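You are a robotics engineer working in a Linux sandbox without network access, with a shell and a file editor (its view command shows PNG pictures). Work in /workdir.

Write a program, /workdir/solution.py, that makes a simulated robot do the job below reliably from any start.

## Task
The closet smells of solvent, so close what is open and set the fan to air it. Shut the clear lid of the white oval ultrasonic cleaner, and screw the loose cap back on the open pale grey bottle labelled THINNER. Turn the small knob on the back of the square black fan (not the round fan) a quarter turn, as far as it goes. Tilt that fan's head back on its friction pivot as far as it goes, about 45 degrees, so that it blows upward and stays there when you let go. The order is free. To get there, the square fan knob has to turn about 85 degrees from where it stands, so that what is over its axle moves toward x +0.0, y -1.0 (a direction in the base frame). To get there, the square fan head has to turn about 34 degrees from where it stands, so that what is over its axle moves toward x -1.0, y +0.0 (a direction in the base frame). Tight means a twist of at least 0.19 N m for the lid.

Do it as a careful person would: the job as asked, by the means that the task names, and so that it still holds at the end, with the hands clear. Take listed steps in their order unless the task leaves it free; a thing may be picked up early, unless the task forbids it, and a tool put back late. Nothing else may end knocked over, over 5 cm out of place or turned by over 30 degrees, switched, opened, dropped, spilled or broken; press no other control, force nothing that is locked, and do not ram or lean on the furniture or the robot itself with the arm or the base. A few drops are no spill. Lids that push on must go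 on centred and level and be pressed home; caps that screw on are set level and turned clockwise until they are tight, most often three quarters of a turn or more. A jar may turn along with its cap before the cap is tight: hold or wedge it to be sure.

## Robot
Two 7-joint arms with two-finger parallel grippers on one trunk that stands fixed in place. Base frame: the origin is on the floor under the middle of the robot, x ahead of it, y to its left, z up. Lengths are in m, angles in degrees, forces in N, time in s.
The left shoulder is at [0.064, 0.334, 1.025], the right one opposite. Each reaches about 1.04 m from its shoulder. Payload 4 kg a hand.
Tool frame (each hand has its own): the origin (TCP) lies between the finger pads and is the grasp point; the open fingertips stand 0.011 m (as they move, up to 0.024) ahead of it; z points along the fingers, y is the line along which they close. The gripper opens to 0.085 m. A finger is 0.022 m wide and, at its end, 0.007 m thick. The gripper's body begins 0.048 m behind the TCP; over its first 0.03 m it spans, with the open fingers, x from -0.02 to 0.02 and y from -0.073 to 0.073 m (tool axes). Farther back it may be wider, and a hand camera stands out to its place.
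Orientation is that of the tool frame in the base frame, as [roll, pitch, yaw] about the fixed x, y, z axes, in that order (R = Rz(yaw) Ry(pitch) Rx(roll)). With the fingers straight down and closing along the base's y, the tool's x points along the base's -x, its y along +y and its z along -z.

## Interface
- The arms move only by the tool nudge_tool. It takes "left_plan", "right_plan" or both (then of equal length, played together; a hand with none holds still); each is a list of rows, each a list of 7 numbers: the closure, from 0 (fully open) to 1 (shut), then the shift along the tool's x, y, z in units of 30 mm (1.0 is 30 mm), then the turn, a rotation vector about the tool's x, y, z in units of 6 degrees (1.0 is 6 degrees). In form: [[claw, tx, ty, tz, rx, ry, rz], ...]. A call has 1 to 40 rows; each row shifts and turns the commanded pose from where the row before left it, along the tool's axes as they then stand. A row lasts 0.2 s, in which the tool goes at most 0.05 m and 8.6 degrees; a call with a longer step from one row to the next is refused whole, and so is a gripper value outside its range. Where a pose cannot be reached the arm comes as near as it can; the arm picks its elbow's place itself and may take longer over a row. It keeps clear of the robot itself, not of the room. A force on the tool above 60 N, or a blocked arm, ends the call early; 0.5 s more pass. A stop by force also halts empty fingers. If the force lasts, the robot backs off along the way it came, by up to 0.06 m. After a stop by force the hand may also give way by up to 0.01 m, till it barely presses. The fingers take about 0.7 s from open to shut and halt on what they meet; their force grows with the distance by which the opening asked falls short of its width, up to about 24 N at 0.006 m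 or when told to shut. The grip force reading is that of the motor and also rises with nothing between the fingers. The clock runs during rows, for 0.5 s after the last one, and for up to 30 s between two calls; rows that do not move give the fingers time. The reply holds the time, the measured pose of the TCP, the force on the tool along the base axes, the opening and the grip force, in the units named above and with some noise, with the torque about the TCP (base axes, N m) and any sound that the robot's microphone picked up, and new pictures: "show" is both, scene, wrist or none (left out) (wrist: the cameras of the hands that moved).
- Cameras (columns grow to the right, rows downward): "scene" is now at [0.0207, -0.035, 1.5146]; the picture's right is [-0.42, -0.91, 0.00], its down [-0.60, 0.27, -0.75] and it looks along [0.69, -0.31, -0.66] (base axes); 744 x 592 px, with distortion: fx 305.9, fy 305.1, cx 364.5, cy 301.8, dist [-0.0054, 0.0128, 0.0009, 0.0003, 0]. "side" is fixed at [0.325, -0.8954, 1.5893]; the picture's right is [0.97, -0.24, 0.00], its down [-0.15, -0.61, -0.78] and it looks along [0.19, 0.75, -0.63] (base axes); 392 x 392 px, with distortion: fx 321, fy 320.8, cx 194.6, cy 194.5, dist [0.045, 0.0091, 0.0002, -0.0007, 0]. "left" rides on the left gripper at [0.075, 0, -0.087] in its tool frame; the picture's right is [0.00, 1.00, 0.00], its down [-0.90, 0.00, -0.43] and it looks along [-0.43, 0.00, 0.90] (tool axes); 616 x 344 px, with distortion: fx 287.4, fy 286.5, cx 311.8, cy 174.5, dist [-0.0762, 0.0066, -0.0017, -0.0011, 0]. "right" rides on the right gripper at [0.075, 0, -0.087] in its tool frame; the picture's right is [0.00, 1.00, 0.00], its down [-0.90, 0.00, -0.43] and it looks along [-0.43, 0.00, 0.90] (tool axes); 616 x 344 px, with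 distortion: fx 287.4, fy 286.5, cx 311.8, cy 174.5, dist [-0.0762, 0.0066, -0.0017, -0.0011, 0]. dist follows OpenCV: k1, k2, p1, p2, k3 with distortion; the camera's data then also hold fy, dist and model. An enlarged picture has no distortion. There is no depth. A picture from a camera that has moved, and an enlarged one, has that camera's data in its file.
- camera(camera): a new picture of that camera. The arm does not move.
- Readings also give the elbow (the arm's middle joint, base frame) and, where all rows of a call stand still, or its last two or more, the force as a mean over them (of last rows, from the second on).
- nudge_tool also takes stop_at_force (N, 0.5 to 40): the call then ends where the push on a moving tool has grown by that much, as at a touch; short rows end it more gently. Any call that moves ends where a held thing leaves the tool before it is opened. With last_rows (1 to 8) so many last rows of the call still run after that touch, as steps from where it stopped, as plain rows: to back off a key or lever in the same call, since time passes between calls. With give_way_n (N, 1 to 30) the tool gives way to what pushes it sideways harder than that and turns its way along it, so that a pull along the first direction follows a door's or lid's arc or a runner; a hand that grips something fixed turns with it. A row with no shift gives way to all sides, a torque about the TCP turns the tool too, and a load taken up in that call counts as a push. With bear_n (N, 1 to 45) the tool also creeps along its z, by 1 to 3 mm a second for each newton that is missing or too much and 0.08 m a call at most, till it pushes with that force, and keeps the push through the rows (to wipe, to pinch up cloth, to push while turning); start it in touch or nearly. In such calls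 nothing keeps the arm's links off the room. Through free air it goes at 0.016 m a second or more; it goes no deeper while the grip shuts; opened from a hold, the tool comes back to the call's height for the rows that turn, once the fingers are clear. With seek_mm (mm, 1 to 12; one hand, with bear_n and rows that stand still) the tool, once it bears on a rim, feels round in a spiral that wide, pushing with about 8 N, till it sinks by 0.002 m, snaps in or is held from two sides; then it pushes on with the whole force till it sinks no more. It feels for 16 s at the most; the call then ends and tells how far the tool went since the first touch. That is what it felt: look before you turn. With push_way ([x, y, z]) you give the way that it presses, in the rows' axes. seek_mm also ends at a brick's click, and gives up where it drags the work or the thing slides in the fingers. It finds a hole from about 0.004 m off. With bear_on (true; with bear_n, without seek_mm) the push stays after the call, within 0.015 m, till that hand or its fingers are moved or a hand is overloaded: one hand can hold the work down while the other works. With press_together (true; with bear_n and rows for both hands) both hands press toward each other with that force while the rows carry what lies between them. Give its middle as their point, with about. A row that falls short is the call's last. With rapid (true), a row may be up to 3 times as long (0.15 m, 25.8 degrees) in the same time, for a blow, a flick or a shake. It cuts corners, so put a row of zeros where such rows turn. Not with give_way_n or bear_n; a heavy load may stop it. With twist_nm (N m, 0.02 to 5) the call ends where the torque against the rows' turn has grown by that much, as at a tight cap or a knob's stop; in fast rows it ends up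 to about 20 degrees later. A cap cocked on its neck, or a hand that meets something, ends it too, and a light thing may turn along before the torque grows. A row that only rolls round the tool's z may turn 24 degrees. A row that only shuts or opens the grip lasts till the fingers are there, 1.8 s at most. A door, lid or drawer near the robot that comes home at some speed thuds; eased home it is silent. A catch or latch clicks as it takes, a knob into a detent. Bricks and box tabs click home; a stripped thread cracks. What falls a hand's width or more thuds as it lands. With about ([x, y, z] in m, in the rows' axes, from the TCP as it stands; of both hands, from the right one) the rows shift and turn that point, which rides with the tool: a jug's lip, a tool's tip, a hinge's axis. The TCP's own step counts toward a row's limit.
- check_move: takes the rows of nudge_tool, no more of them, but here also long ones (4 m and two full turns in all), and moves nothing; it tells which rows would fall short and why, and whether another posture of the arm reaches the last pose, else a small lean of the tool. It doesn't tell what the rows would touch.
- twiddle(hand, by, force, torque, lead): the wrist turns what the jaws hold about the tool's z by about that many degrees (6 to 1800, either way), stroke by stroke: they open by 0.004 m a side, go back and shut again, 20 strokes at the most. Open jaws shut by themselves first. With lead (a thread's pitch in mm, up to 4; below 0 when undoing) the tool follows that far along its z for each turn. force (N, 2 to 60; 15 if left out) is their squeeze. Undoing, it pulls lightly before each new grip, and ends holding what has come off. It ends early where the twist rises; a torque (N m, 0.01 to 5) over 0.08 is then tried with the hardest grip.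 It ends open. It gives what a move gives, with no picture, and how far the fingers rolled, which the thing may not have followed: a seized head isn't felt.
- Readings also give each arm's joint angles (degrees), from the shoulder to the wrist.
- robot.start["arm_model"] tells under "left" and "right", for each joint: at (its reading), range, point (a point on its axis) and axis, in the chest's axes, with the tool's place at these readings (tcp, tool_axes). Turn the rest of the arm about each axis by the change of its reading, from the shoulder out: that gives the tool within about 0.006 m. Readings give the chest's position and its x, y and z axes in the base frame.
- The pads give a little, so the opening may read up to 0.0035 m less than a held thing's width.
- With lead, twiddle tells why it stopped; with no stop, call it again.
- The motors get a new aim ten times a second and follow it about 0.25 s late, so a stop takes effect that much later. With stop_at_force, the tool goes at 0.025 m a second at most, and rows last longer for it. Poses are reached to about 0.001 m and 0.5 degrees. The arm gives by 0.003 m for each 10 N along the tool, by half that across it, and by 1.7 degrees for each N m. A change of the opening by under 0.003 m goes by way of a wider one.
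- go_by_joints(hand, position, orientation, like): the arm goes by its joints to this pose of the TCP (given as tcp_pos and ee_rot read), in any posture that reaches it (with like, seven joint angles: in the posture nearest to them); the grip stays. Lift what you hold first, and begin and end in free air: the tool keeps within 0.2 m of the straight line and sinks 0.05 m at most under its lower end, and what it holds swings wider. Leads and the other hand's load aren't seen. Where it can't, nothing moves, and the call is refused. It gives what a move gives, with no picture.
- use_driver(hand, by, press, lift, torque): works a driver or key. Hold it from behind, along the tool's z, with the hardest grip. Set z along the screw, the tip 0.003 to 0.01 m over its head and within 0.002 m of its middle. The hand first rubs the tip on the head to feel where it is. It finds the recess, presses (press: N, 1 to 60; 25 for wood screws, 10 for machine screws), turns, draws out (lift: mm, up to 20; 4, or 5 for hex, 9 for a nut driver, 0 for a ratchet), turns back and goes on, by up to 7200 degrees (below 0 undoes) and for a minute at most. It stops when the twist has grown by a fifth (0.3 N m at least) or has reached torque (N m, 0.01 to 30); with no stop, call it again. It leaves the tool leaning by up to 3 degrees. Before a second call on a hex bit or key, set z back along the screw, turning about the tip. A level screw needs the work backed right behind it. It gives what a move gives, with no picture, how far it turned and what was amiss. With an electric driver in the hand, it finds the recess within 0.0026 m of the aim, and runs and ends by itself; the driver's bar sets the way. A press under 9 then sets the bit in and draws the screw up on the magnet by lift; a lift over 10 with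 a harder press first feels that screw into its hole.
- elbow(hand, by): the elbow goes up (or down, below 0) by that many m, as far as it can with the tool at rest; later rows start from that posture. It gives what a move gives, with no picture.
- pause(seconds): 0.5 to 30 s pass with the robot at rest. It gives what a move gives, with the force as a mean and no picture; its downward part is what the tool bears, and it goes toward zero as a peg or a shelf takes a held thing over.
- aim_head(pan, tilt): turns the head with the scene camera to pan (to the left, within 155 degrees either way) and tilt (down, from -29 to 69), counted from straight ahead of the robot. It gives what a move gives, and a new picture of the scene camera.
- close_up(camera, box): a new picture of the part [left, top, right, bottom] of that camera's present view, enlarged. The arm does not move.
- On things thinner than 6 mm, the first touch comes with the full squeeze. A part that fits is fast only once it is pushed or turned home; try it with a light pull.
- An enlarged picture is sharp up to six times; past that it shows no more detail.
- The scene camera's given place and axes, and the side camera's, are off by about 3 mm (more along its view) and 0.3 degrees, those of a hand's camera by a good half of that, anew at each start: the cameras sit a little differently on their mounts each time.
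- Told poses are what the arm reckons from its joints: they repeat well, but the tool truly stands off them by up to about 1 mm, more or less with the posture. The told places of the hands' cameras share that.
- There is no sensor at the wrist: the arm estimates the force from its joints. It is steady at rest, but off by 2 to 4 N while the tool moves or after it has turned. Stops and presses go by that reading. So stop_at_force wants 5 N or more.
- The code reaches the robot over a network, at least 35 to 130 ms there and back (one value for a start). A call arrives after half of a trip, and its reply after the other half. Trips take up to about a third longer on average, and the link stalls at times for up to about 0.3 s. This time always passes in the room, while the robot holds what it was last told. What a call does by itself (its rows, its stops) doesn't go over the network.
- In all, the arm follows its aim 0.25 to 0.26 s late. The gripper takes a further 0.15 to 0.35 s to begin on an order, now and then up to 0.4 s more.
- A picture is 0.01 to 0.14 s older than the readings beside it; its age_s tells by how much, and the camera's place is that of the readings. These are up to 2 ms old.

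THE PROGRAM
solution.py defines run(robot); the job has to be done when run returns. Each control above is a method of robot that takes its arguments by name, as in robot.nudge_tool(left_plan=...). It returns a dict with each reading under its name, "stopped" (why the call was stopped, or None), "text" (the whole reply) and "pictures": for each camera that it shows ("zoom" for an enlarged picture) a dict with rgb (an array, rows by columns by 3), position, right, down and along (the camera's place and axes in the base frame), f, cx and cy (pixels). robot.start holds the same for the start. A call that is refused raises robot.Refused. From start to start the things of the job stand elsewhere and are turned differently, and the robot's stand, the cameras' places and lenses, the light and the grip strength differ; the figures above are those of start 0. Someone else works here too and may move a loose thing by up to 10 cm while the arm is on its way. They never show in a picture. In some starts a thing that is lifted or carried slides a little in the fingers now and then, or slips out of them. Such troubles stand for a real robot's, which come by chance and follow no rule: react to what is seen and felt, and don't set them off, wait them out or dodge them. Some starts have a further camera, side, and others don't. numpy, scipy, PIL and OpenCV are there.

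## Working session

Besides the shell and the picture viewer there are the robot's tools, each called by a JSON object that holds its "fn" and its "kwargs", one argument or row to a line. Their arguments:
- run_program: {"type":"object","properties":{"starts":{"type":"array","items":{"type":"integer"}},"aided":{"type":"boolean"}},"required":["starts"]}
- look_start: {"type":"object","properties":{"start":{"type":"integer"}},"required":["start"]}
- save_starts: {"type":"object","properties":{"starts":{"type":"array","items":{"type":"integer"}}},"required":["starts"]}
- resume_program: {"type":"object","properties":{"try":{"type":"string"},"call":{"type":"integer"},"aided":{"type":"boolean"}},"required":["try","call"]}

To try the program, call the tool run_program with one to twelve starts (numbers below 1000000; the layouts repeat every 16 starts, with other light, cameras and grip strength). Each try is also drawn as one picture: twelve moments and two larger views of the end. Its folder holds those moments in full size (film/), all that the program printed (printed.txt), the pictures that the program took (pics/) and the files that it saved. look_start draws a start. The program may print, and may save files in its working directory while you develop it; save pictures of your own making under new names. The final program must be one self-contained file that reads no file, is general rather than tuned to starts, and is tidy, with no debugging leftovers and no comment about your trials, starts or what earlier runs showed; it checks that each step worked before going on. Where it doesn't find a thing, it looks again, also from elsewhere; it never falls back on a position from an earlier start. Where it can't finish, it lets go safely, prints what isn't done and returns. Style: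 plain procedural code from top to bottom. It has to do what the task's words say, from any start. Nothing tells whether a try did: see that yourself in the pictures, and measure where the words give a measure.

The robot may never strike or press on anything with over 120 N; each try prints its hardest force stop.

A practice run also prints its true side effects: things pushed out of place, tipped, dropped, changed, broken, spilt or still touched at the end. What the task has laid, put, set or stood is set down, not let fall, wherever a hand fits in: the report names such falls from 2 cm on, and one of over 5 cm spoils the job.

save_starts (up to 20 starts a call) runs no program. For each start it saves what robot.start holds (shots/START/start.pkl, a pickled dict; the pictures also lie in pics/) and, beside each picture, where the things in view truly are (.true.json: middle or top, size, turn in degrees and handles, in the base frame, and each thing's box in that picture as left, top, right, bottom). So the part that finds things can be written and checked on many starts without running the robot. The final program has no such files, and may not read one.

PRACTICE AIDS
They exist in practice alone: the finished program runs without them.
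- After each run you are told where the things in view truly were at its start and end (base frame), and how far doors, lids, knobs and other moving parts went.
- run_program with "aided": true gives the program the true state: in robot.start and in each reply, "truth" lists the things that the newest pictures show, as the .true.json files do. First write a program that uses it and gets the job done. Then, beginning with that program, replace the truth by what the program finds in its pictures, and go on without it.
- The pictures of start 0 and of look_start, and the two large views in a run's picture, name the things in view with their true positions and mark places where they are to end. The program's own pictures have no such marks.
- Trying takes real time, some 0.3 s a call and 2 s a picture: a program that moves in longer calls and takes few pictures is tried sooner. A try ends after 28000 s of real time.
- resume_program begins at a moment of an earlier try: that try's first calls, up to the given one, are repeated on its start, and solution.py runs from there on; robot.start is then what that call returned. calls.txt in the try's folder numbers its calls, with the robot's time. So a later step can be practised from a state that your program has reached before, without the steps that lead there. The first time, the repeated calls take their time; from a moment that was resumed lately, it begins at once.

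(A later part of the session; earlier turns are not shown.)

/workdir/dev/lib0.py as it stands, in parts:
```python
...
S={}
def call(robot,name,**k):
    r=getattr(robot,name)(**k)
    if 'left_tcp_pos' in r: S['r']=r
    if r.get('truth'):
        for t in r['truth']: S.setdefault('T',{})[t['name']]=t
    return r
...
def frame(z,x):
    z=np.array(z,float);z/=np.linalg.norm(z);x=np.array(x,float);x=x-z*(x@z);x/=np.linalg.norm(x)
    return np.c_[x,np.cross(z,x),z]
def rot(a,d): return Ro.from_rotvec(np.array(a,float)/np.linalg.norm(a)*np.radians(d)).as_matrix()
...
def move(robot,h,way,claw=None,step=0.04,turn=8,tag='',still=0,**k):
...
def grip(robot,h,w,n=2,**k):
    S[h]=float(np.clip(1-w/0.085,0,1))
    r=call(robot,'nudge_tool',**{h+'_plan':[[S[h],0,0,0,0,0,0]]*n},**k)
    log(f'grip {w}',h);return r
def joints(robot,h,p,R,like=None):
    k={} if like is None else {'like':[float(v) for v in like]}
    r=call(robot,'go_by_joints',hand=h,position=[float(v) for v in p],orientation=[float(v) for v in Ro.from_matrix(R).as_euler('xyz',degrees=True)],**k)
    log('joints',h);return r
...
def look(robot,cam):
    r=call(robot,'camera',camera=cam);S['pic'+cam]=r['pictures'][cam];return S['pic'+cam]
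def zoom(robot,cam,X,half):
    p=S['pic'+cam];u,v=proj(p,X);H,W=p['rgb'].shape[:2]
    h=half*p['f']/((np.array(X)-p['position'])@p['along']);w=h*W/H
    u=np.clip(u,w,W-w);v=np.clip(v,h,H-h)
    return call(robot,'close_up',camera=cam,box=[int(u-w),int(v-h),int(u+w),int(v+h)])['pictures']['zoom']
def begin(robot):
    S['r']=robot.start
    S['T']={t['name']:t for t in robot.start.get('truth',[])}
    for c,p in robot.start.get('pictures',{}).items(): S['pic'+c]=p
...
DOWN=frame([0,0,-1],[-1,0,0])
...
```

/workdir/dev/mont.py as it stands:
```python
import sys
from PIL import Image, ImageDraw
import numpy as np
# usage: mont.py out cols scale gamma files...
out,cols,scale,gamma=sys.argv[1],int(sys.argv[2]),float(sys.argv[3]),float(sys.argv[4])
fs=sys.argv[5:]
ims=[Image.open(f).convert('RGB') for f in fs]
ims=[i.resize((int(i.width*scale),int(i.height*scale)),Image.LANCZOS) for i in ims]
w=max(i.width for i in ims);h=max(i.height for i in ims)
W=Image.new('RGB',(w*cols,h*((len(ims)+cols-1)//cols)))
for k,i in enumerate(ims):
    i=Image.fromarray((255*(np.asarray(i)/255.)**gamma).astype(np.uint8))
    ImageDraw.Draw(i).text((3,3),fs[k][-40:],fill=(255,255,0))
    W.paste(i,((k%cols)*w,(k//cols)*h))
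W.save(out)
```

View /workdir/dev/a.png

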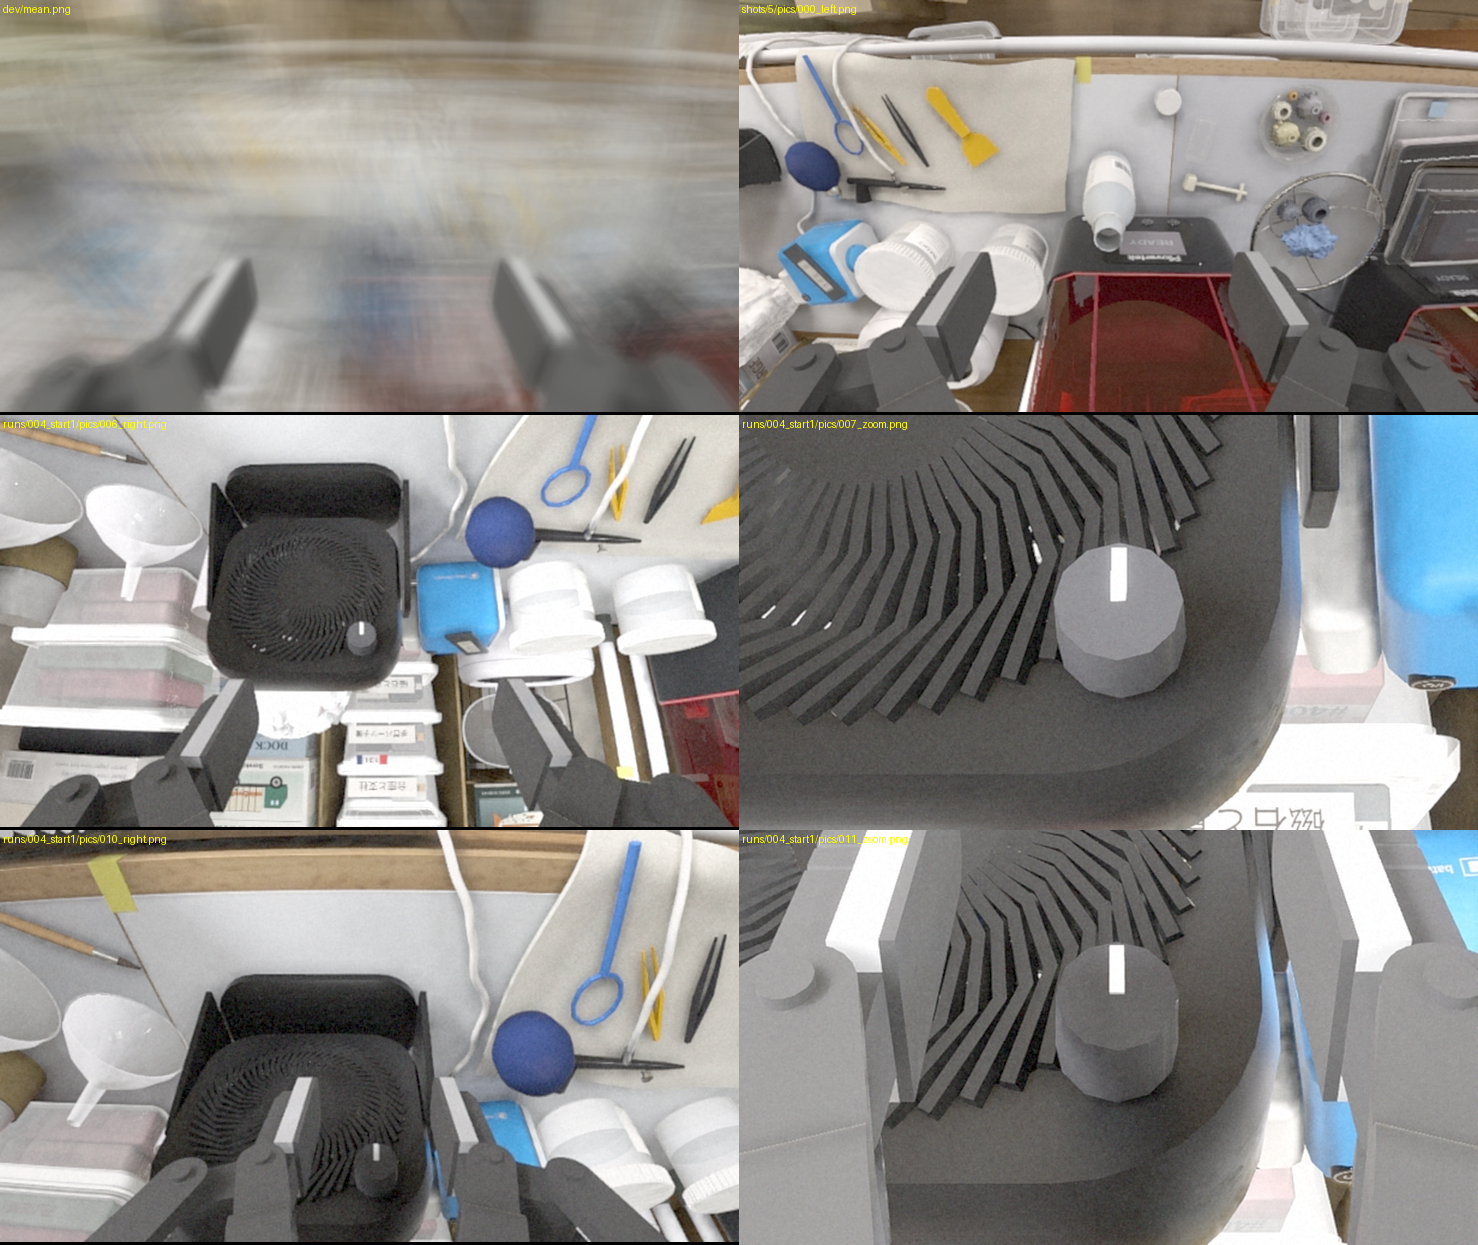

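```bash
cd /workdir; cat > dev/e2.py <<'E'
def brief(*names):
    for n in names:
        t=S['T'].get(n)
        if t: print('   TRUE',n,{k:t[k] for k in ('centre','now','yaw','tilt') if k in t})
def run(robot):
    begin(robot)
    FAR=frame([0,0,-1],[1,0,0])
    joints(robot,'left',[0.40,0.30,1.12],DOWN,[0,10,0,85,0,85,170])
    joints(robot,'right',[0.42,-0.38,1.12],FAR,[-10,10,0,85,0,85,10])
    S['picscene']=call(robot,'aim_head',pan=-35,tilt=43)['pictures']['scene']
    k=S['T']['square fan knob'];ax=np.array(k['axis']);ax/=np.linalg.norm(ax);P=np.array(k['pivot'])
    up=np.cross(ax,Y)
    lean=84
    R0=frame(ax*np.cos(np.radians(lean))-up*np.sin(np.radians(lean)),ax)
    G=P-ax*0.0145
    def at(roll,back=0):
        R=rot(ax,roll)@R0
        return G-R[:,2]*(0.014+back),R
    move(robot,'right',[(at(0,0.06)[0]-ax*0.02,at(0)[1])],claw=0.55)
    move(robot,'right',[(at(a,0.06)[0]-ax*0.02,at(a)[1]) for a in range(0,-61,-10)])
    move(robot,'right',[(at(-60)[0]-ax*0.02,at(-60)[1])])
    move(robot,'right',[at(-60)],step=0.005,stop_at_force=8)
    zoom(robot,'scene',P,0.1)
    grip(robot,'right',0.0)
    for a in range(-60,40,10):
        move(robot,'right',[at(a+5),at(a+10)],still=3,tag=f'turn {a+70}')
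        if a in(-60,-20,10,20,30): zoom(robot,'scene',P-Z*0.04,0.12);brief('square fan knob','square fan','square fan head')
    grip(robot,'right',0.04)
    move(robot,'right',[(at(40)[0]-ax*0.02,at(40)[1]),(at(40,0.06)[0]-ax*0.02,at(40)[1]),(at(0,0.1)[0],at(0)[1])])
    zoom(robot,'scene',P-Z*0.04,0.12);brief('square fan knob','square fan','square fan head')
    h=S['T']['square fan head'];C=np.array(h['pivot']);a=np.array(h['axis'])
    def hd(t,d=0.06):
        R=rot(a,t)@frame(-Z,-a)
        return C-R[:,2]*d,R
    move(robot,'right',[hd(8,0.13)],claw=0)
    look(robot,'right')
    move(robot,'right',[hd(8)],step=0.01,stop_at_force=10)
    grip(robot,'right',0.0)
    for t in [18,28,38,42,45,48,51]:
        move(robot,'right',[hd(t)],turn=3,still=3,tag=f'tilt {t}')
        zoom(robot,'scene',C,0.12);brief('square fan','square fan head')
    grip(robot,'right',0.085)
    move(robot,'right',[hd(48,0.12),hd(8,0.2)])
    zoom(robot,'scene',C,0.12);brief('square fan knob','square fan','square fan head')
    l=S['T']['ultrasonic cleaner lid'];H=np.array(l['pivot'])
    R=frame([1,0,-1],Z)
    def tip(x,z): return H+X*x+Z*z-R[:,2]*0.024,R
    move(robot,'right',[tip(-0.2,0.18)],claw=0)
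    look(robot,'right')
    move(robot,'right',[tip(-0.05,0.18)],claw=1)
    look(robot,'right')
    move(robot,'right',[tip(0.04,0.17)],stop_at_force=8)
    move(robot,'right',[tip(0.04,0.125)],stop_at_force=8)
    zoom(robot,'scene',H+Z*0.05,0.15);brief('ultrasonic cleaner lid')
    for t in [90,75,60,45,30,15,8]:
        move(robot,'right',[tip(-0.12*np.cos(np.radians(t)),0.12*np.sin(np.radians(t)))],stop_at_force=8,tag=f'lid {t}')
        zoom(robot,'scene',H+Z*0.05,0.15);brief('ultrasonic cleaner lid')
    move(robot,'right',[tip(-0.11,-0.01)],stop_at_force=6,step=0.002)
    zoom(robot,'scene',H+Z*0.05,0.15);brief('ultrasonic cleaner lid')
    move(robot,'right',[tip(-0.15,0.1)])
    look(robot,'right')
    move(robot,'right',[([0.42,-0.42,1.12],FAR)])
    zoom(robot,'scene',H+Z*0.0,0.15);brief('ultrasonic cleaner lid')
E
cat dev/lib0.py dev/e2.py > solution.py
```

```text
(no output)
```

{"fn": "run_program", "kwargs": {
  "starts": [10],
  "aided": true
}}

```text
start 10: the program ran to its end; ended at 98 s after 75 calls; force stops 0; side effects: none; picture: runs/005_start10/film.png
truly, at the start (base frame, m): ultrasonic cleaner lid middle [0.918, -0.237, 0.99], turned to 94.0 degrees (shut 0.0, open 100.0); thinner bottle middle [0.562, 0.071, 0.894], turned 86.0 degrees; square fan knob middle [0.537, -0.479, 0.936], turned to 0.0 degrees (shut 0.0, open 90.0); square fan head middle [0.572, -0.52, 0.895], turned to 8.0 degrees (shut -30.0, open 45.0); support raft middle [0.74, 0.04, 1.294], turned -90.0 degrees; tapered printer hood middle [0.756, 0.082, 1.104], turned -91.0 degrees; support raft middle [0.72, 0.125, 1.279], turned -90.0 degrees; parts tray middle [0.75, 0.094, 1.277], turned -91.0 degrees; lid middle [0.5, 0.11, 0.811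], turned -90.0 degrees; tapered printer clean button middle [0.651, 0.053, 0.849], slid to -0.0 (shut 0.0, open 0.002); tapered printer print button middle [0.652, 0.088, 0.849], slid to -0.0 (shut 0.0, open 0.002); parts lifter middle [0.504, -0.326, 0.808], turned -166.0 degrees; dust blower middle [0.585, -0.359, 0.832], turned -152.0 degrees; wash jar lid middle [0.722, -0.103, 0.887], turned -90.0 degrees; tapered printer power button middle [0.653, 0.123, 0.849], slid to -0.0 (shut 0.0, open 0.002); plastic scraper middle [0.53, -0.159, 0.808], turned -148.0 degrees
truly, at the end (base frame, m): ultrasonic cleaner lid middle [0.848, -0.237, 0.919], turned to -0.0 degrees (shut 0.0, open 100.0); thinner bottle middle [0.562, 0.071, 0.894], turned 86.0 degrees; square fan knob middle [0.518, -0.478, 0.907], turned to 90.0 degrees (shut 0.0, open 90.0); square fan head middle [0.57, -0.52, 0.896], turned to 45.0 degrees (shut -30.0, open 45.0); printed turret middle [0.504, 0.293, 0.816], turned -90.0 degrees; printed collar middle [0.491, 0.27, 0.808], turned 160.0 degrees; printed collar middle [0.51, 0.257, 0.812], turned 60.0 degrees; dust blower middle [0.585, -0.359, 0.832], turned -152.0 degrees; printed collar middle [0.517, 0.32, 0.809], turned 110.0 degrees; parts lifter middle [0.504, -0.326, 0.808], turned -166.0 degrees; printed turret middle [0.539, 0.268, 0.818], turned -40.0 degrees; printed collar middle [0.546, 0.307, 0.814], turned 10.0 degrees; parts dish middle [0.528, 0.285, 0.808], turned -90.0 degrees; square fan middle [0.568, -0.52, 0.853], turned 89.0 degrees; tweezers middle [0.544, -0.274, 0.808], turned -146.0 degrees; nozzle gauge middle [0.708, -0.362, 0.894], turned -62.0 degrees
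truly, parts that move: ultrasonic cleaner lid turns from 0 (shut) to 100 (open) degrees: 94 at the start, -0 to 94 on the way, -0 at the end; square fan knob turns from 0 (shut) to 90 (open) degrees: 0 at the start, 0 to 90 on the way, 90 at the end; square fan head turns from -30 (shut) to 45 (open) degrees: 8 at the start, 7.7 to 45 on the way, 45 at the end; tapered printer clean button slides from 0 (shut) to 2 (open) mm: -0 at the start, -0 to -0 on the way, -0 at the end; tapered printer print button slides from 0 (shut) to 2 (open) mm: -0 at the start, -0 to -0 on the way, -0 at the end; tapered printer power button slides from 0 (shut) to 2 (open) mm: -0 at the start, -0 to -0 on the way, -0 at the end; yellow tweezers leg turns from 0 (shut) to 2 (open) degrees: -0 at the start, -0 to -0 on the way, -0 at the end; air pump power button slides from 0 (shut) to 2 (open) mm: -0 at the start, -0 to -0 on the way, -0 at the end
: 7.2}
lid 45 t 86.5 p [0.8144, -0.2372, 1.0228] r [179.5, -44.7, 0.2] F [1.6, -0.6, -0.6] M [0.31, 0.05, 0.1] w 0.0 18.0 q [15.8, 37.1, 10.7, 75.1, 1.9, 24.1, -11.3] stop None ["right joints allow a turn about the tool's z of: [210.0, -230.0]", 'heard: thud']
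   TRUE ultrasonic cleaner lid {'centre': [0.848, -0.237, 0.919], 'now': -0.0}
lid 30 t 88.4 p [0.7949, -0.2369, 0.9981] r [-179.9, -45.0, -0.1] F [-1.4, -0.2, 1.3] M [-0.22, 0.01, -0.05] w 0.0 17.9 q [16.8, 36.0, 11.3, 82.4, 2.1, 17.6, -12.2] stop None ["right joints allow a turn about the tool's z of: [220.0, -240.0]"]
   TRUE ultrasonic cleaner lid {'centre': [0.848, -0.237, 0.919], 'now': -0.0}
lid 15 t 90.2 p [0.7828, -0.2373, 0.9686] r [-179.9, -44.9, 0.3] F [1.4, 2.2, -0.9] M [-0.27, 0.0, -0.14] w 0.0 18.0 q [16.9, 36.7, 11.2, 87.4, 2.1, 12.0, -12.1] stop None ["right joints allow a turn about the tool's z of: [220.0, -240.0]"]
   TRUE ultrasonic cleaner lid {'centre': [0.848, -0.237, 0.919], 'now': -0.0}
lid 8 t 91.6 p [0.78, -0.2363, 0.9543] r [-179.8, -44.9, -0.2] F [-0.8, -3.4, -1.2] M [0.35, -0.4, 0.3] w 0.0 17.4 q [18.1, 37.6, 12.5, 89.0, 1.9, 9.7, -13.2] stop None ["right joints allow a turn about the tool's z of: [220.0, -250.0]"]
   TRUE ultrasonic cleaner lid {'centre': [0.848, -0.237, 0.919], 'now': -0.0}
move t 94.4 p [0.7859, -0.2378, 0.9403] r [-179.8, -45.0, -0.2] F [-0.5, 1.7, 1.0] M [-0.34, 0.09, -0.09] w 0.0 14.7 q [17.6, 39.4, 12.1, 88.6, 1.8, 8.2, -13.1] stop stopped in row 11 (right hand): the force on the tool changed by as much as was asked; the commanded pose now lies on the row's line, as far along as the tool got ["right joints allow a turn about the tool's z of: [230.0, -250.0]", "stopped in row 11 (right hand): the force on the tool changed by as much as was asked; the commanded pose now lies on the row's line, as far along as the tool got"]
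   TRUE ultrasonic cleaner lid {'centre': [0.848, -0.237, 0.919], 'now': -0.0}
move t 95.7 p [0.7475, -0.2365, 1.0377] r [179.7, -45.1, 0.1] F [-1.4, 1.2, -0.8] M [-0.13, -0.17, -0.15] w 0.0 17.6 q [20.8, 28.0, 14.5, 89.1, 3.1, 19.1, -13.2] stop None ["right joints allow a turn about the tool's z of: [220.0, -240.0]"]
move t 98.3 p [0.421, -0.4202, 1.1205] r [-179.9, -0.3, 0.0] F [1.2, -1.6, -1.0] M [0.26, 0.44, -0.14] w 0.0 17.9 q [-3.4, 7.5, 12.9, 84.8, -1.9, 87.6, 16.3] stop None ["right joints allow a turn about the tool's z of: [190.0, -160.0]"]
   TRUE ultrasonic cleaner lid {'centre': [0.848, -0.237, 0.919], 'now': -0.0}
```

```bash
cd /workdir; R=runs/005_start10; sed -e 's/"right joints allow[^"]*"//' $R/printed.txt | head -95 | cut -c1-330; ls $R/pics | grep png | tr '\n' ' '; sed -i "s/^KEYS=.*/KEYS=('time_s','left_','right_','chest','head pan','right joints allow','left joints allow','stopped in')/" dev/lib0.py
```

```text
joints t 2.9 p [0.3996, 0.3004, 1.1196] r [-179.9, -0.2, -179.8] F [2.0, 2.9, -0.6] M [-0.29, 0.48, -0.15] w 0.0851 0.0 q [1.9, 3.9, -3.0, 88.9, 0.1, 87.4, 175.0] stop None []
joints t 11.3 p [0.4196, -0.3795, 1.1201] r [-179.9, 0.0, -0.1] F [-2.6, -1.3, -1.1] M [0.25, -0.43, 0.26] w 0.0851 0.0 q [-12.8, 6.9, -5.4, 85.5, 0.6, 87.6, 7.3] stop None []
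move t 14.2 p [0.4911, -0.4798, 1.0035] r [180.0, -13.8, 0.2] F [-0.7, -1.3, -3.2] M [0.26, 0.08, 0.18] w 0.0384 0.1 q [-20.5, 13.8, 3.1, 100.5, -7.8, 53.3, 27.6] stop None []
move t 17.3 p [0.4966, -0.4153, 0.9682] r [118.9, -11.4, 5.4] F [0.4, -0.9, -0.9] M [0.19, -0.11, 0.26] w 0.0384 0.0 q [33.5, 34.9, 11.8, 109.9, 58.8, 69.2, -63.7] stop None []
move t 18.4 p [0.5062, -0.4668, 0.9383] r [119.2, -10.9, 4.9] F [-0.2, -1.5, -0.7] M [0.16, -0.28, 0.29] w 0.0384 0.1 q [28.1, 38.0, 14.3, 112.4, 64.1, 61.5, -66.3] stop None []
move t 20.1 p [0.5264, -0.4671, 0.9414] r [119.3, -11.0, 5.3] F [0.8, 0.7, -2.4] M [-0.3, -0.04, -0.31] w 0.0384 0.0 q [27.1, 38.8, 14.3, 109.1, 63.8, 61.6, -63.7] stop None []
grip 0.0 t 21.5 p [0.5265, -0.4667, 0.9412] r [119.3, -11.0, 5.4] F [0.5, 1.8, -1.6] M [-0.22, -0.05, -0.02] w 0.0184 24.9 q [27.1, 38.8, 14.3, 109.1, 63.8, 61.6, -63.7] stop None []
turn 10 t 23.0 p [0.5256, -0.4685, 0.9432] r [129.0, -11.7, 4.9] F [0.0, 0.6, -2.8] M [-0.13, 0.01, -0.34] w 0.0184 25.0 q [21.8, 32.2, 11.9, 110.1, 60.4, 55.3, -56.5] stop None []
   TRUE square fan knob {'centre': [0.536, -0.479, 0.936], 'now': 9.7}
   TRUE square fan {'centre': [0.569, -0.521, 0.853], 'yaw': 90.0, 'tilt': 0}
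   TRUE square fan head {'centre': [0.571, -0.521, 0.895], 'now': 7.7}
turn 20 t 24.6 p [0.5249, -0.4701, 0.9452] r [139.3, -12.9, 3.9] F [-0.1, 1.6, -4.0] M [-0.4, 0.09, -0.12] w 0.0184 24.8 q [14.6, 26.3, 9.0, 110.3, 54.0, 48.5, -46.7] stop None []
turn 30 t 26.2 p [0.5258, -0.4721, 0.9469] r [149.2, -13.0, 2.9] F [-0.6, -0.3, -2.9] M [-0.18, 0.13, -0.06] w 0.0184 24.5 q [5.4, 22.5, 4.9, 108.7, 43.6, 43.9, -32.7] stop None []
turn 40 t 27.8 p [0.5258, -0.474, 0.9482] r [160.1, -13.8, 2.0] F [-1.0, 1.9, -3.0] M [-0.3, -0.11, -0.17] w 0.0184 25.5 q [-7.1, 20.0, -1.3, 107.0, 29.0, 40.2, -14.7] stop None []
turn 50 t 29.3 p [0.5255, -0.477, 0.9489] r [169.7, -14.0, 1.2] F [-0.7, 2.0, -0.9] M [-0.62, -0.16, -0.1] w 0.0184 24.3 q [-19.7, 20.1, -8.0, 104.2, 14.6, 40.7, 2.7] stop None []
   TRUE square fan knob {'centre': [0.536, -0.48, 0.936], 'now': 50.2}
   TRUE square fan {'centre': [0.57, -0.521, 0.853], 'yaw': 90.0, 'tilt': 0}
   TRUE square fan head {'centre': [0.572, -0.521, 0.895], 'now': 8.1}
turn 60 t 30.9 p [0.5246, -0.4786, 0.9487] r [179.8, -14.1, 0.2] F [-3.3, 3.4, 1.5] M [-0.37, -0.3, -0.1] w 0.0184 24.4 q [-31.5, 21.9, -14.5, 101.0, 1.5, 44.2, 17.9] stop None []
turn 70 t 32.6 p [0.5252, -0.4808, 0.9483] r [-169.9, -13.9, -1.2] F [-1.3, 1.7, 1.2] M [-0.35, 0.25, -0.19] w 0.0184 24.7 q [-41.1, 25.8, -19.3, 96.7, -8.3, 50.3, 29.2] stop None []
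turn 80 t 34.2 p [0.5261, -0.4842, 0.9474] r [-159.6, -13.6, -1.8] F [-2.1, 2.6, -1.6] M [-0.4, 0.1, -0.21] w 0.0184 24.6 q [-48.4, 31.1, -22.8, 91.8, -15.1, 57.6, 37.4] stop None []
   TRUE square fan knob {'centre': [0.537, -0.479, 0.935], 'now': 80.5}
   TRUE square fan {'centre': [0.571, -0.521, 0.853], 'yaw': 90.0, 'tilt': 0}
   TRUE square fan head {'centre': [0.573, -0.521, 0.895], 'now': 9.3}
turn 90 t 35.8 p [0.525, -0.487, 0.9467] r [-149.5, -13.2, -3.3] F [0.1, 1.9, -2.0] M [-0.61, 0.26, -0.08] w 0.0184 24.5 q [-53.5, 36.8, -25.1, 87.3, -19.8, 64.7, 42.2] stop None []
   TRUE square fan knob {'centre': [0.536, -0.48, 0.935], 'now': 90.0}
   TRUE square fan {'centre': [0.569, -0.522, 0.854], 'yaw': 89.0, 'tilt': 0}
   TRUE square fan head {'centre': [0.571, -0.522, 0.895], 'now': 9.4}
turn 100 t 37.4 p [0.5259, -0.4873, 0.9446] r [-139.4, -12.6, -3.9] F [-0.5, 2.3, -1.0] M [-0.68, 0.13, -0.13] w 0.0184 25.0 q [-56.8, 43.5, -26.9, 82.1, -23.1, 72.2, 45.2] stop None []
   TRUE square fan knob {'centre': [0.536, -0.478, 0.935], 'now': 90.0}
   TRUE square fan {'centre': [0.57, -0.521, 0.853], 'yaw': 89.0, 'tilt': 0}
   TRUE square fan head {'centre': [0.572, -0.521, 0.895], 'now': 9.4}
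grip 0.04 t 38.8 p [0.5259, -0.4874, 0.9445] r [-139.0, -12.8, -4.0] F [0.1, 3.5, -2.0] M [-0.65, 0.3, -0.13] w 0.0403 0.0 q [-57.1, 43.8, -27.1, 82.2, -23.4, 72.3, 45.6] stop None []
move t 41.2 p [0.5009, -0.4796, 1.0453] r [-179.9, -14.1, -0.3] F [0.1, 1.1, -1.2] M [-0.22, 0.08, -0.09] w 0.0403 0.0 q [-38.8, 14.2, -20.9, 93.1, 0.5, 60.3, 18.6] stop None []
   TRUE square fan knob {'centre': [0.536, -0.479, 0.935], 'now': 90.0}
   TRUE square fan {'centre': [0.57, -0.521, 0.853], 'yaw': 89.0, 'tilt': 0}
   TRUE square fan head {'centre': [0.572, -0.521, 0.895], 'now': 9.4}
move t 44.2 p [0.5527, -0.5192, 1.0237] r [172.3, 0.2, 89.1] F [-1.3, 2.0, -0.5] M [-0.46, -0.11, -0.07] w 0.0851 0.1 q [-45.1, 30.5, -38.0, 76.8, 17.8, 71.1, 96.8] stop None []
move t 47.6 p [0.5613, -0.5211, 0.9551] r [172.0, -0.2, 88.9] F [0.3, -1.5, 0.8] M [0.26, 0.03, -0.05] w 0.0851 0.1 q [-44.2, 34.7, -36.0, 83.3, 20.1, 60.8, 94.7] stop None []
grip 0.0 t 50.1 p [0.5617, -0.5215, 0.9554] r [171.8, 0.1, 89.1] F [-0.3, -0.6, 2.1] M [0.33, -0.18, -0.01] w 0.0445 24.7 q [-44.2, 34.5, -36.0, 83.5, 20.3, 60.6, 94.7] stop None []
tilt 18 t 52.0 p [0.5515, -0.5208, 0.9534] r [162.0, 0.1, 88.6] F [1.6, -1.3, 2.7] M [0.1, -0.07, -0.13] w 0.044 23.6 q [-51.8, 29.1, -39.0, 96.4, 18.1, 43.8, 96.6] stop None []
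   TRUE square fan {'centre': [0.567, -0.52, 0.853], 'yaw': 89.0, 'tilt': 0}
   TRUE square fan head {'centre': [0.569, -0.521, 0.896], 'now': 18.6}
tilt 28 t 54.1 p [0.5417, -0.5207, 0.9496] r [151.7, 0.1, 88.7] F [3.2, -2.7, 3.3] M [0.24, 0.05, -0.06] w 0.044 23.9 q [-61.0, 25.9, -43.5, 108.7, 15.6, 26.0, 101.0] stop None []
   TRUE square fan {'centre': [0.568, -0.52, 0.853], 'yaw': 89.0, 'tilt': 0}
   TRUE square fan head {'centre': [0.569, -0.52, 0.896], 'now': 28.9}
tilt 38 t 56.1 p [0.5331, -0.5207, 0.9439] r [141.6, 0.2, 88.8] F [-1.5, -0.6, 11.4] M [0.02, -0.29, -0.06] w 0.044 23.7 q [-70.6, 26.6, -49.2, 119.7, 15.3, 7.6, 105.1] stop None []
   TRUE square fan {'centre': [0.568, -0.52, 0.853], 'yaw': 89.0, 'tilt': 0}
   TRUE square fan head {'centre': [0.57, -0.52, 0.896], 'now': 39.1}
tilt 42 t 57.7 p [0.53, -0.5205, 0.9413] r [137.8, 0.2, 88.8] F [0.2, -2.7, 13.1] M [-0.03, -0.15, -0.05] w 0.044 23.6 q [-73.5, 27.7, -50.6, 123.7, 16.3, 0.4, 106.1] stop None []
   TRUE square fan {'centre': [0.568, -0.52, 0.853], 'yaw': 89.0, 'tilt': 0}
   TRUE square fan head {'centre': [0.57, -0.52, 0.896], 'now': 42.9}
tilt 45 t 59.1 p [0.5284, -0.5207, 0.9396] r [135.0, 0.0, 88.9] F [0.9, -2.1, 17.7] M [0.09, 0.1, -0.06] w 0.044 23.9 q [-75.4, 29.1, -51.4, 126.2, 17.4, -4.7, 106.9] stop None []
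   TRUE square fan {'centre': [0.568, -0.52, 0.853], 'yaw': 89.0, 'tilt': 0}
   TRUE square fan head {'centre': [0.57, -0.52, 0.896], 'now': 45.0}
tilt 48 t 60.8 p [0.5256, -0.5206, 0.9387] r [132.5, 0.0, 88.8] F [0.5, -3.2, 25.0] M [0.1, 0.43, 0.09] w 0.044 24.2 q [-76.8, 30.2, -51.7, 128.6, 18.6, -9.5, 107.3] stop None []
   TRUE square fan {'centre': [0.567, -0.52, 0.854], 'yaw': 89.0, 'tilt': 1}
   TRUE square fan head {'centre': [0.568, -0.52, 0.897], 'now': 45.0}
tilt 51 t 62.4 p [0.525, -0.5205, 0.9368] r [128.5, 0.1, 88.7] F [0.4, -2.5, 32.9] M [0.14, 0.27, -0.17] w 0.0464 24.0 q [-77.2, 32.2, -50.4, 131.9, 20.1, -17.6, 108.5] stop None []
   TRUE square fan {'centre': [0.566, -0.52, 0.855], 'yaw': 89.0, 'tilt': 2}
   TRUE square fan head {'centre': [0.566, -0.52, 0.898], 'now': 45.0}
grip 0.085 t 64.9 p [0.5252, -0.5205, 0.937] r [129.0, 0.1, 88.7] F [-0.4, -0.7, -0.2] M [0.15, 0.07, -0.06] w 0.0851 0.1 q [-77.2, 31.8, -50.5, 131.6, 20.3, -16.7, 107.9] stop None []
move t 67.4 p [0.5392, -0.5195, 1.0767] r [172.2, -0.9, 89.3] F [-0.8, 0.5, -2.1] M [-0.16, -0.25, -0.08] w 0.0851 0.2 q [-45.9, 27.4, -37.3, 71.1, 13.9, 79.1, 100.4] stop None []
   TRUE square fan knob {'centre': [0.518, -0.478, 0.907], 'now': 90.0}
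   TRUE square fan {'centre': [0.568, -0.52, 0.853], 'yaw': 89.0, 'tilt': 0}
   TRUE square fan head {'centre': [0.57, -0.52, 0.896], 'now': 45.0}
move t 70.5 p [0.6998, -0.2368, 1.1169] r [-179.7, -44.8, -0.2] F [0.1, 0.7, 0.2] M [-0.27, 0.09, -0.35] w 0.0851 0.1 q [21.9, 18.0, 13.3, 88.7, 6.9, 29.8, -15.5] stop None []
move t 71.9 p [0.8495, -0.2379, 1.1168] r [179.8, -44.7, 0.0] F [1.0, 0.2, -0.4] M [-0.05, 0.14, -0.06] w 0.0 17.4 q [13.1, 39.1, 9.0, 53.7, 0.6, 43.2, -8.7] stop None []
move t 76.1 p [0.9381, -0.2364, 1.108] r [179.9, -44.8, -0.1] F [-2.3, 1.5, 1.7] M [-0.07, 0.14, -0.26] w 0.0 17.7 q [8.7, 61.1, 8.3, 10.3, -1.9, 64.3, -7.7] stop None []
move t 78.2 p [0.9385, -0.2365, 1.0908] r [179.8, -45.7, 0.6] F [-3.5, 0.4, -1.2] M [-0.08, -0.4, 0.05] w 0.0 15.4 q [9.4, 57.1, 7.9, 22.9, -1.5, 54.7, -7.0] stop stopped in row 2 (right hand): the force on the tool changed by as much as was asked; the commanded pose now lies on the row's line, as far along as the tool got [, "s
   TRUE ultrasonic cleaner lid {'centre': [0.918, -0.237, 0.99], 'now': 94.0}
lid 90 t 80.8 p [0.8996, -0.2373, 1.058] r [-179.9, -45.0, -0.2] F [0.8, 0.4, 1.0] M [0.04, 0.27, -0.03] w 0.0 17.7 q [11.4, 48.3, 8.4, 46.7, -0.4, 40.6, -8.4] stop None []
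   TRUE ultrasonic cleaner lid {'centre': [0.901, -0.237, 0.988], 'now': 79.2}
lid 75 t 82.7 p [0.8677, -0.2369, 1.0543] r [-179.9, -45.0, -0.2] F [0.2, 0.1, 0.8] M [0.08, 0.11, -0.09] w 0.0 17.5 q [12.8, 43.0, 8.9, 57.9, 0.4, 34.8, -9.2] stop None []
   TRUE ultrasonic cleaner lid {'centre': [0.888, -0.237, 0.983], 'now': 67.4}
lid 60 t 84.6 p [0.8389, -0.237, 1.0425] r [-179.9, -45.0, -0.2] F [-1.1, -0.3, -1.5] M [-0.19, -0.29, 0.11] w 0.0 17.8 q [14.2, 39.3, 9.6, 67.4, 1.1, 29.1, -10.1] stop None []
   TRUE ultrasonic cleaner lid {'centre': [0.848, -0.237, 0.928], 'now': 7.2}
lid 45 t 86.5 p [0.8144, -0.2372, 1.0228] r [179.5, -44.7, 0.2] F [1.6, -0.6, -0.6] M [0.31, 0.05, 0.1] w 0.0 18.0 q [15.8, 37.1, 10.7, 75.1, 1.9, 24.1, -11.3] stop None [, 'heard: thud']
   TRUE ultrasonic cleaner lid {'centre': [0.848, -0.237, 0.919], 'now': -0.0}
lid 30 t 88.4 p [0.7949, -0.2369, 0.9981] r [-179.9, -45.0, -0.1] F [-1.4, -0.2, 1.3] M [-0.22, 0.01, -0.05] w 0.0 17.9 q [16.8, 36.0, 11.3, 82.4, 2.1, 17.6, -12.2] stop None []
   TRUE ultrasonic cleaner lid {'centre': [0.848, -0.237, 0.919], 'now': -0.0}
lid 15 t 90.2 p [0.7828, -0.2373, 0.9686] r [-179.9, -44.9, 0.3] F [1.4, 2.2, -0.9] M [-0.27, 0.0, -0.14] w 0.0 18.0 q [16.9, 36.7, 11.2, 87.4, 2.1, 12.0, -12.1] stop None []
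   TRUE ultrasonic cleaner lid {'centre': [0.848, -0.237, 0.919], 'now': -0.0}
lid 8 t 91.6 p [0.78, -0.2363, 0.9543] r [-179.8, -44.9, -0.2] F [-0.8, -3.4, -1.2] M [0.35, -0.4, 0.3] w 0.0 17.4 q [18.1, 37.6, 12.5, 89.0, 1.9, 9.7, -13.2] stop None []
   TRUE ultrasonic cleaner lid {'centre': [0.848, -0.237, 0.919], 'now': -0.0}
move t 94.4 p [0.7859, -0.2378, 0.9403] r [-179.8, -45.0, -0.2] F [-0.5, 1.7, 1.0] M [-0.34, 0.09, -0.09] w 0.0 14.7 q [17.6, 39.4, 12.1, 88.6, 1.8, 8.2, -13.1] stop stopped in row 11 (right hand): the force on the tool changed by as much as was asked; the commanded pose now lies on the row's line, as far along as the tool got [
   TRUE ultrasonic cleaner lid {'centre': [0.848, -0.237, 0.919], 'now': -0.0}
move t 95.7 p [0.7475, -0.2365, 1.0377] r [179.7, -45.1, 0.1] F [-1.4, 1.2, -0.8] M [-0.13, -0.17, -0.15] w 0.0 17.6 q [20.8, 28.0, 14.5, 89.1, 3.1, 19.1, -13.2] stop None []
move t 98.3 p [0.421, -0.4202, 1.1205] r [-179.9, -0.3, 0.0] F [1.2, -1.6, -1.0] M [0.26, 0.44, -0.14] w 0.0 17.9 q [-3.4, 7.5, 12.9, 84.8, -1.9, 87.6, 16.3] stop None []
   TRUE ultrasonic cleaner lid {'centre': [0.848, -0.237, 0.919], 'now': -0.0}
000_left.png 000_right.png 000_scene.png 000_side.png 004_scene.png 010_zoom.png 013_zoom.png 019_zoom.png 024_zoom.png 026_zoom.png 029_zoom.png 032_zoom.png 035_right.png 040_zoom.png 042_zoom.png 045_zoom.png 047_zoom.png 049_zoom.png 051_zoom.png 054_zoom.png 057_zoom.png 060_right.png 062_right.png 066_zoom.png 068_zoom.png 071_zoom.png 073_zoom.png 075_zoom.png 078_zoom.png 080_zoom.png 082_zoom.png 085_zoom.png 087_right.png 089_zoom.png 
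```

```bash
cd /workdir; P=runs/005_start10/pics; python3 dev/mont.py dev/a.png 4 0.55 0.7 $P/{010,013,032,040,049,057,066,068,073,085,089}_zoom.png $P/060_right.png
```

```text
(no output)
```

View /workdir/dev/a.png

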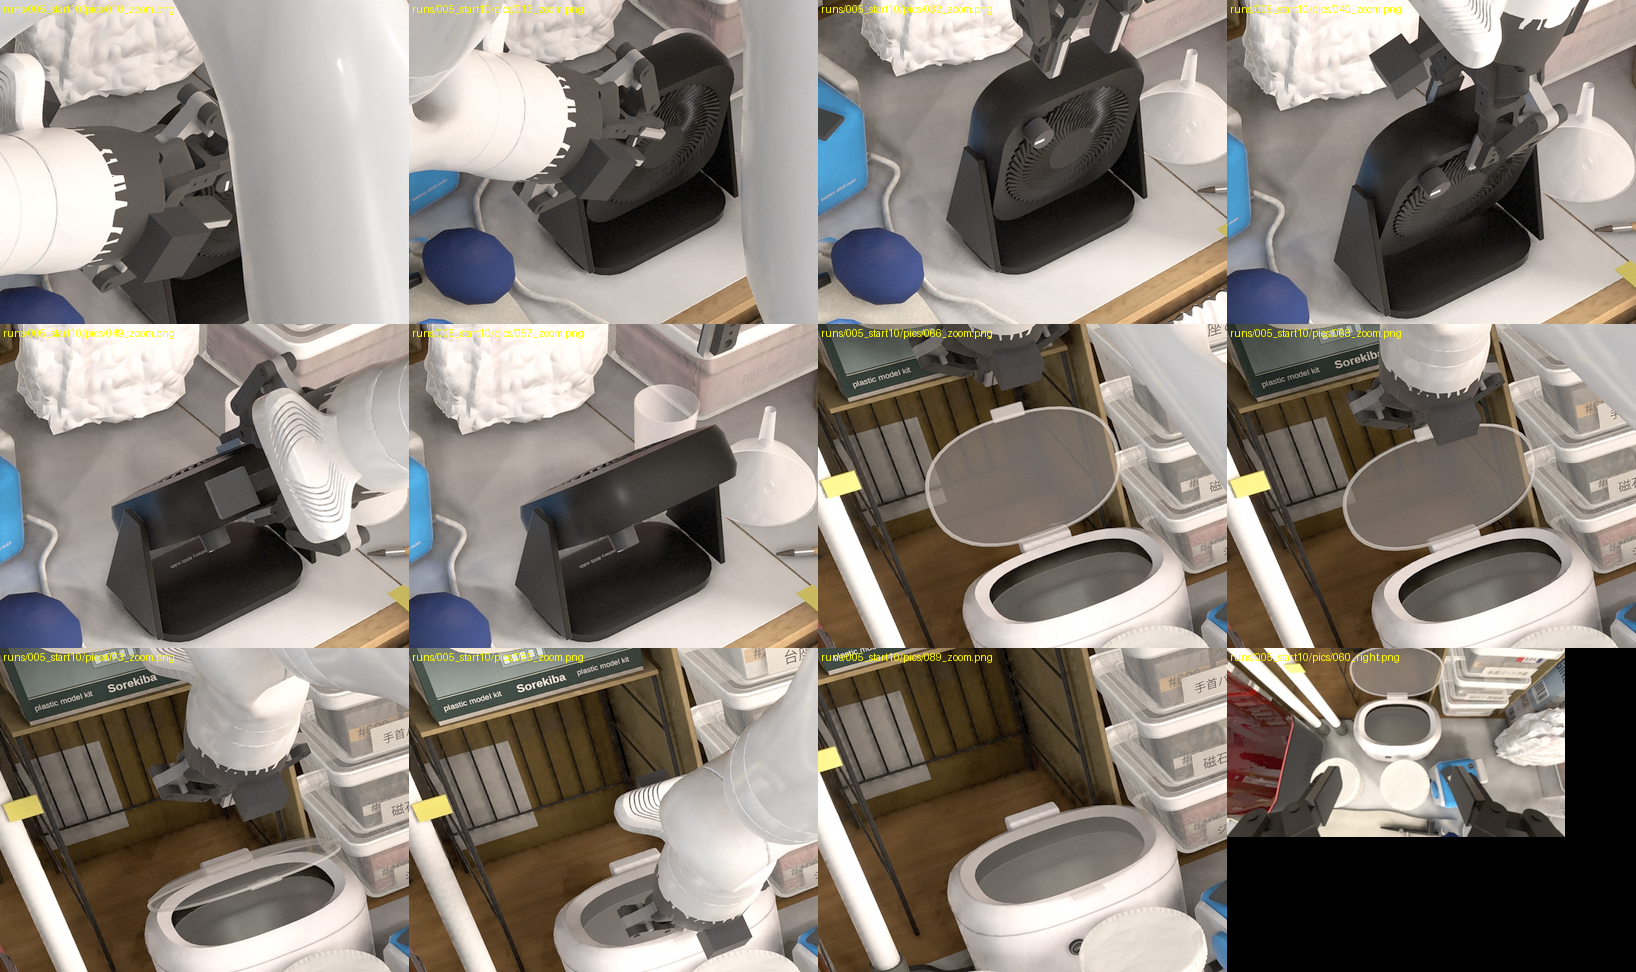

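```bash
cd /workdir; cat >> dev/lib0.py <<'E'
def brief(*names):
    for n in names:
        t=S['T'].get(n)
        if t: print('   TRUE',n,{k:t[k] for k in ('centre','now','yaw','tilt') if k in t})
FAR=frame([0,0,-1],[1,0,0])
E
cat > dev/e3.py <<'E'
def run(robot):
    begin(robot)
    SIDE=frame(-Z,Y)
    joints(robot,'left',[0.40,0.12,1.15],SIDE,[20,10,0,85,0,85,70])
    joints(robot,'right',[0.42,-0.38,1.12],FAR,[-10,10,0,85,0,85,10])
    S['picscene']=call(robot,'aim_head',pan=5,tilt=45)['pictures']['scene']
    move(robot,'left',[([0.40,0.0,1.15],SIDE)])
    zoom(robot,'scene',[0.4,0,1.25],0.13)
    move(robot,'left',[([0.40,0.0,1.15],DOWN)],claw=0.63)
    zoom(robot,'scene',[0.4,0,1.25],0.13)
    look(robot,'left')
    c=np.array(S['T']['lid']['centre']);b=np.array(S['T']['thinner bottle']['centre'])
    brief('lid','thinner bottle')
    move(robot,'left',[([c[0],c[1],1.05],DOWN)],claw=0.35)
    look(robot,'left');brief('lid','thinner bottle')
    c=np.array(S['T']['lid']['centre'])
    move(robot,'left',[([c[0],c[1],0.9],DOWN)],stop_at_force=10)
    look(robot,'left');brief('lid','thinner bottle');zoom(robot,'left',c,0.03)
    zoom(robot,'scene',[c[0],c[1],0.93],0.15)
E
cat dev/lib0.py dev/e3.py > solution.py
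```

```text
(no output)
```

{"fn": "run_program", "kwargs": {
  "starts": [0],
  "aided": true
}}

```text
start 0: the program ran to its end; ended at 34 s after 14 calls; force stops 0; side effects: none; picture: runs/006_start0/film.png
truly, at the start (base frame, m): ultrasonic cleaner lid middle [0.868, -0.237, 0.99], turned to 94.0 degrees (shut 0.0, open 100.0); thinner bottle middle [0.546, 0.059, 0.894], turned -95.0 degrees; square fan knob middle [0.487, -0.479, 0.936], turned to 0.0 degrees (shut 0.0, open 90.0); square fan head middle [0.522, -0.52, 0.895], turned to 8.0 degrees (shut -30.0, open 45.0); support raft middle [0.69, 0.04, 1.294], turned -90.0 degrees; tapered printer hood middle [0.706, 0.082, 1.104], turned -91.0 degrees; support raft middle [0.67, 0.125, 1.279], turned -90.0 degrees; parts tray middle [0.7, 0.094, 1.277], turned -91.0 degrees; wash jar lid middle [0.672, -0.103, 0.887], turned -90.0 degrees; tapered printer clean button middle [0.601, 0.053, 0.849], slid to -0.0 (shut 0.0, open 0.002); plastic scraper middle [0.48, -0.159, 0.808], turned -148.0 degrees; drill bit card middle [0.805, -0.09, 1.304], turned -90.0 degrees; lid middle [0.45, 0.11, 0.811], turned -90.0 degrees; tapered printer power button middle [0.603, 0.123, 0.849], slid to -0.0 (shut 0.0, open 0.002); tapered printer middle [0.706, 0.082, 1.015], turned -91.0 degrees; wash jar middle [0.672, -0.103, 0.846], turned -90.0 degrees
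truly, at the end (base frame, m): ultrasonic cleaner lid middle [0.868, -0.237, 0.99], turned to 94.0 degrees (shut 0.0, open 100.0); thinner bottle middle [0.546, 0.059, 0.894], turned -95.0 degrees; square fan knob middle [0.487, -0.479, 0.936], turned to 0.0 degrees (shut 0.0, open 90.0); square fan head middle [0.522, -0.52, 0.895], turned to 8.0 degrees (shut -30.0, open 45.0); lid middle [0.45, 0.11, 0.811], turned -90.0 degrees; nozzle case middle [0.5, 0.158, 0.808], turned -102.0 degrees; printed paddle middle [0.568, 0.187, 0.808], turned -102.0 degrees; tapered printer power button middle [0.603, 0.123, 0.849], slid to -0.0 (shut 0.0, open 0.002); tapered printer print button middle [0.602, 0.088, 0.849], slid to -0.0 (shut 0.0, open 0.002); printed collar middle [0.46, 0.257, 0.812], turned 60.0 degrees; printed turret middle [0.489, 0.268, 0.818], turned -40.0 degrees; printed collar middle [0.441, 0.27, 0.808], turned 160.0 degrees; parts dish middle [0.478, 0.285, 0.808], turned -90.0 degrees; printed turret middle [0.454, 0.293, 0.816], turned -90.0 degrees; printed collar middle [0.496, 0.307, 0.814], turned 10.0 degrees; printed collar middle [0.467, 0.32, 0.809], turned 110.0 degrees
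truly, parts that move: ultrasonic cleaner lid turns from 0 (shut) to 100 (open) degrees: 94 at the start, 94 to 94 on the way, 94 at the end; square fan knob turns from 0 (shut) to 90 (open) degrees: 0 at the start, 0 to 0 on the way, 0 at the end; square fan head turns from -30 (shut) to 45 (open) degrees: 8 at the start, 8 to 8 on the way, 8 at the end; tapered printer clean button slides from 0 (shut) to 2 (open) mm: -0 at the start, -0 to -0 on the way, -0 at the end; tapered printer power button slides from 0 (shut) to 2 (open) mm: -0 at the start, -0 to -0 on the way, -0 at the end; yellow tweezers leg turns from 0 (shut) to 2 (open) degrees: -0 at the start, -0 to -0 on the way, -0 at the end; tapered printer print button slides from 0 (shut) to 2 (open) mm: -0 at the start, -0 to -0 on the way, -0 at the end
joints t 11.8 p [0.3996, 0.1197, 1.1502] r [-179.9, -0.3, 89.9] F [1.6, 1.5, -3.9] M [-0.84, -0.06, -0.25] w 0.0852 0.1 q [-102.8, -37.8, -79.1, 72.4, -39.7, 110.5, -79.7] stop None []
joints t 20.0 p [0.4203, -0.3801, 1.1197] r [180.0, 0.1, 0.3] F [-4.4, 3.7, 8.0] M [-0.72, -0.51, -0.01] w 0.0852 0.0 q [-6.0, 6.8, 2.5, 85.7, -0.3, 87.6, 8.7] stop None []
move t 22.6 p [0.3995, 0.0005, 1.1503] r [-179.9, -0.1, 89.9] F [1.6, 0.5, -3.3] M [-0.66, 0.25, -0.28] w 0.0852 0.0 q [-104.2, -39.0, -96.0, 57.0, -42.1, 111.8, -101.9] stop None []
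move t 25.6 p [0.4003, 0.0007, 1.1492] r [-179.9, 0.2, 169.7] F [1.8, 0.2, -0.8] M [-0.19, 0.07, -0.13] w 0.032 0.1 q [-103.6, -45.1, -81.5, 57.7, -52.6, 117.6, -175.4] stop None ['left hand out of reach, approached as far as the arm can: row 11 (row 11: joint 6, 7 at its end (1 is at the shoulder); short by 0.001 m and 3.0 degrees)']
   TRUE lid {'centre': [0.45, 0.11, 0.811], 'yaw': -90.0, 'tilt': 0}
   TRUE thinner bottle {'centre': [0.546, 0.059, 0.894], 'yaw': -95.0, 'tilt': 0}
move t 27.4 p [0.4504, 0.1099, 1.0501] r [-179.8, 0.1, 179.9] F [2.3, -0.3, -0.5] M [0.05, 0.09, 0.07] w 0.0548 0.0 q [-109.2, -49.7, -80.4, 80.7, -50.9, 103.3, -161.8] stop None []
   TRUE lid {'centre': [0.45, 0.11, 0.811], 'yaw': -90.0, 'tilt': 0}
   TRUE thinner bottle {'centre': [0.546, 0.059, 0.894], 'yaw': -95.0, 'tilt': 0}
move t 34.1 p [0.4504, 0.1095, 0.9003] r [-179.8, 0.0, -179.6] F [-1.4, 0.3, 2.5] M [0.01, -0.01, -0.08] w 0.0548 0.1 q [-108.5, -60.8, -87.7, 97.5, -61.0, 88.4, -154.2] stop None []
   TRUE lid {'centre': [0.45, 0.11, 0.811], 'yaw': -90.0, 'tilt': 0}
   TRUE thinner bottle {'centre': [0.546, 0.059, 0.894], 'yaw': -95.0, 'tilt': 0}
```

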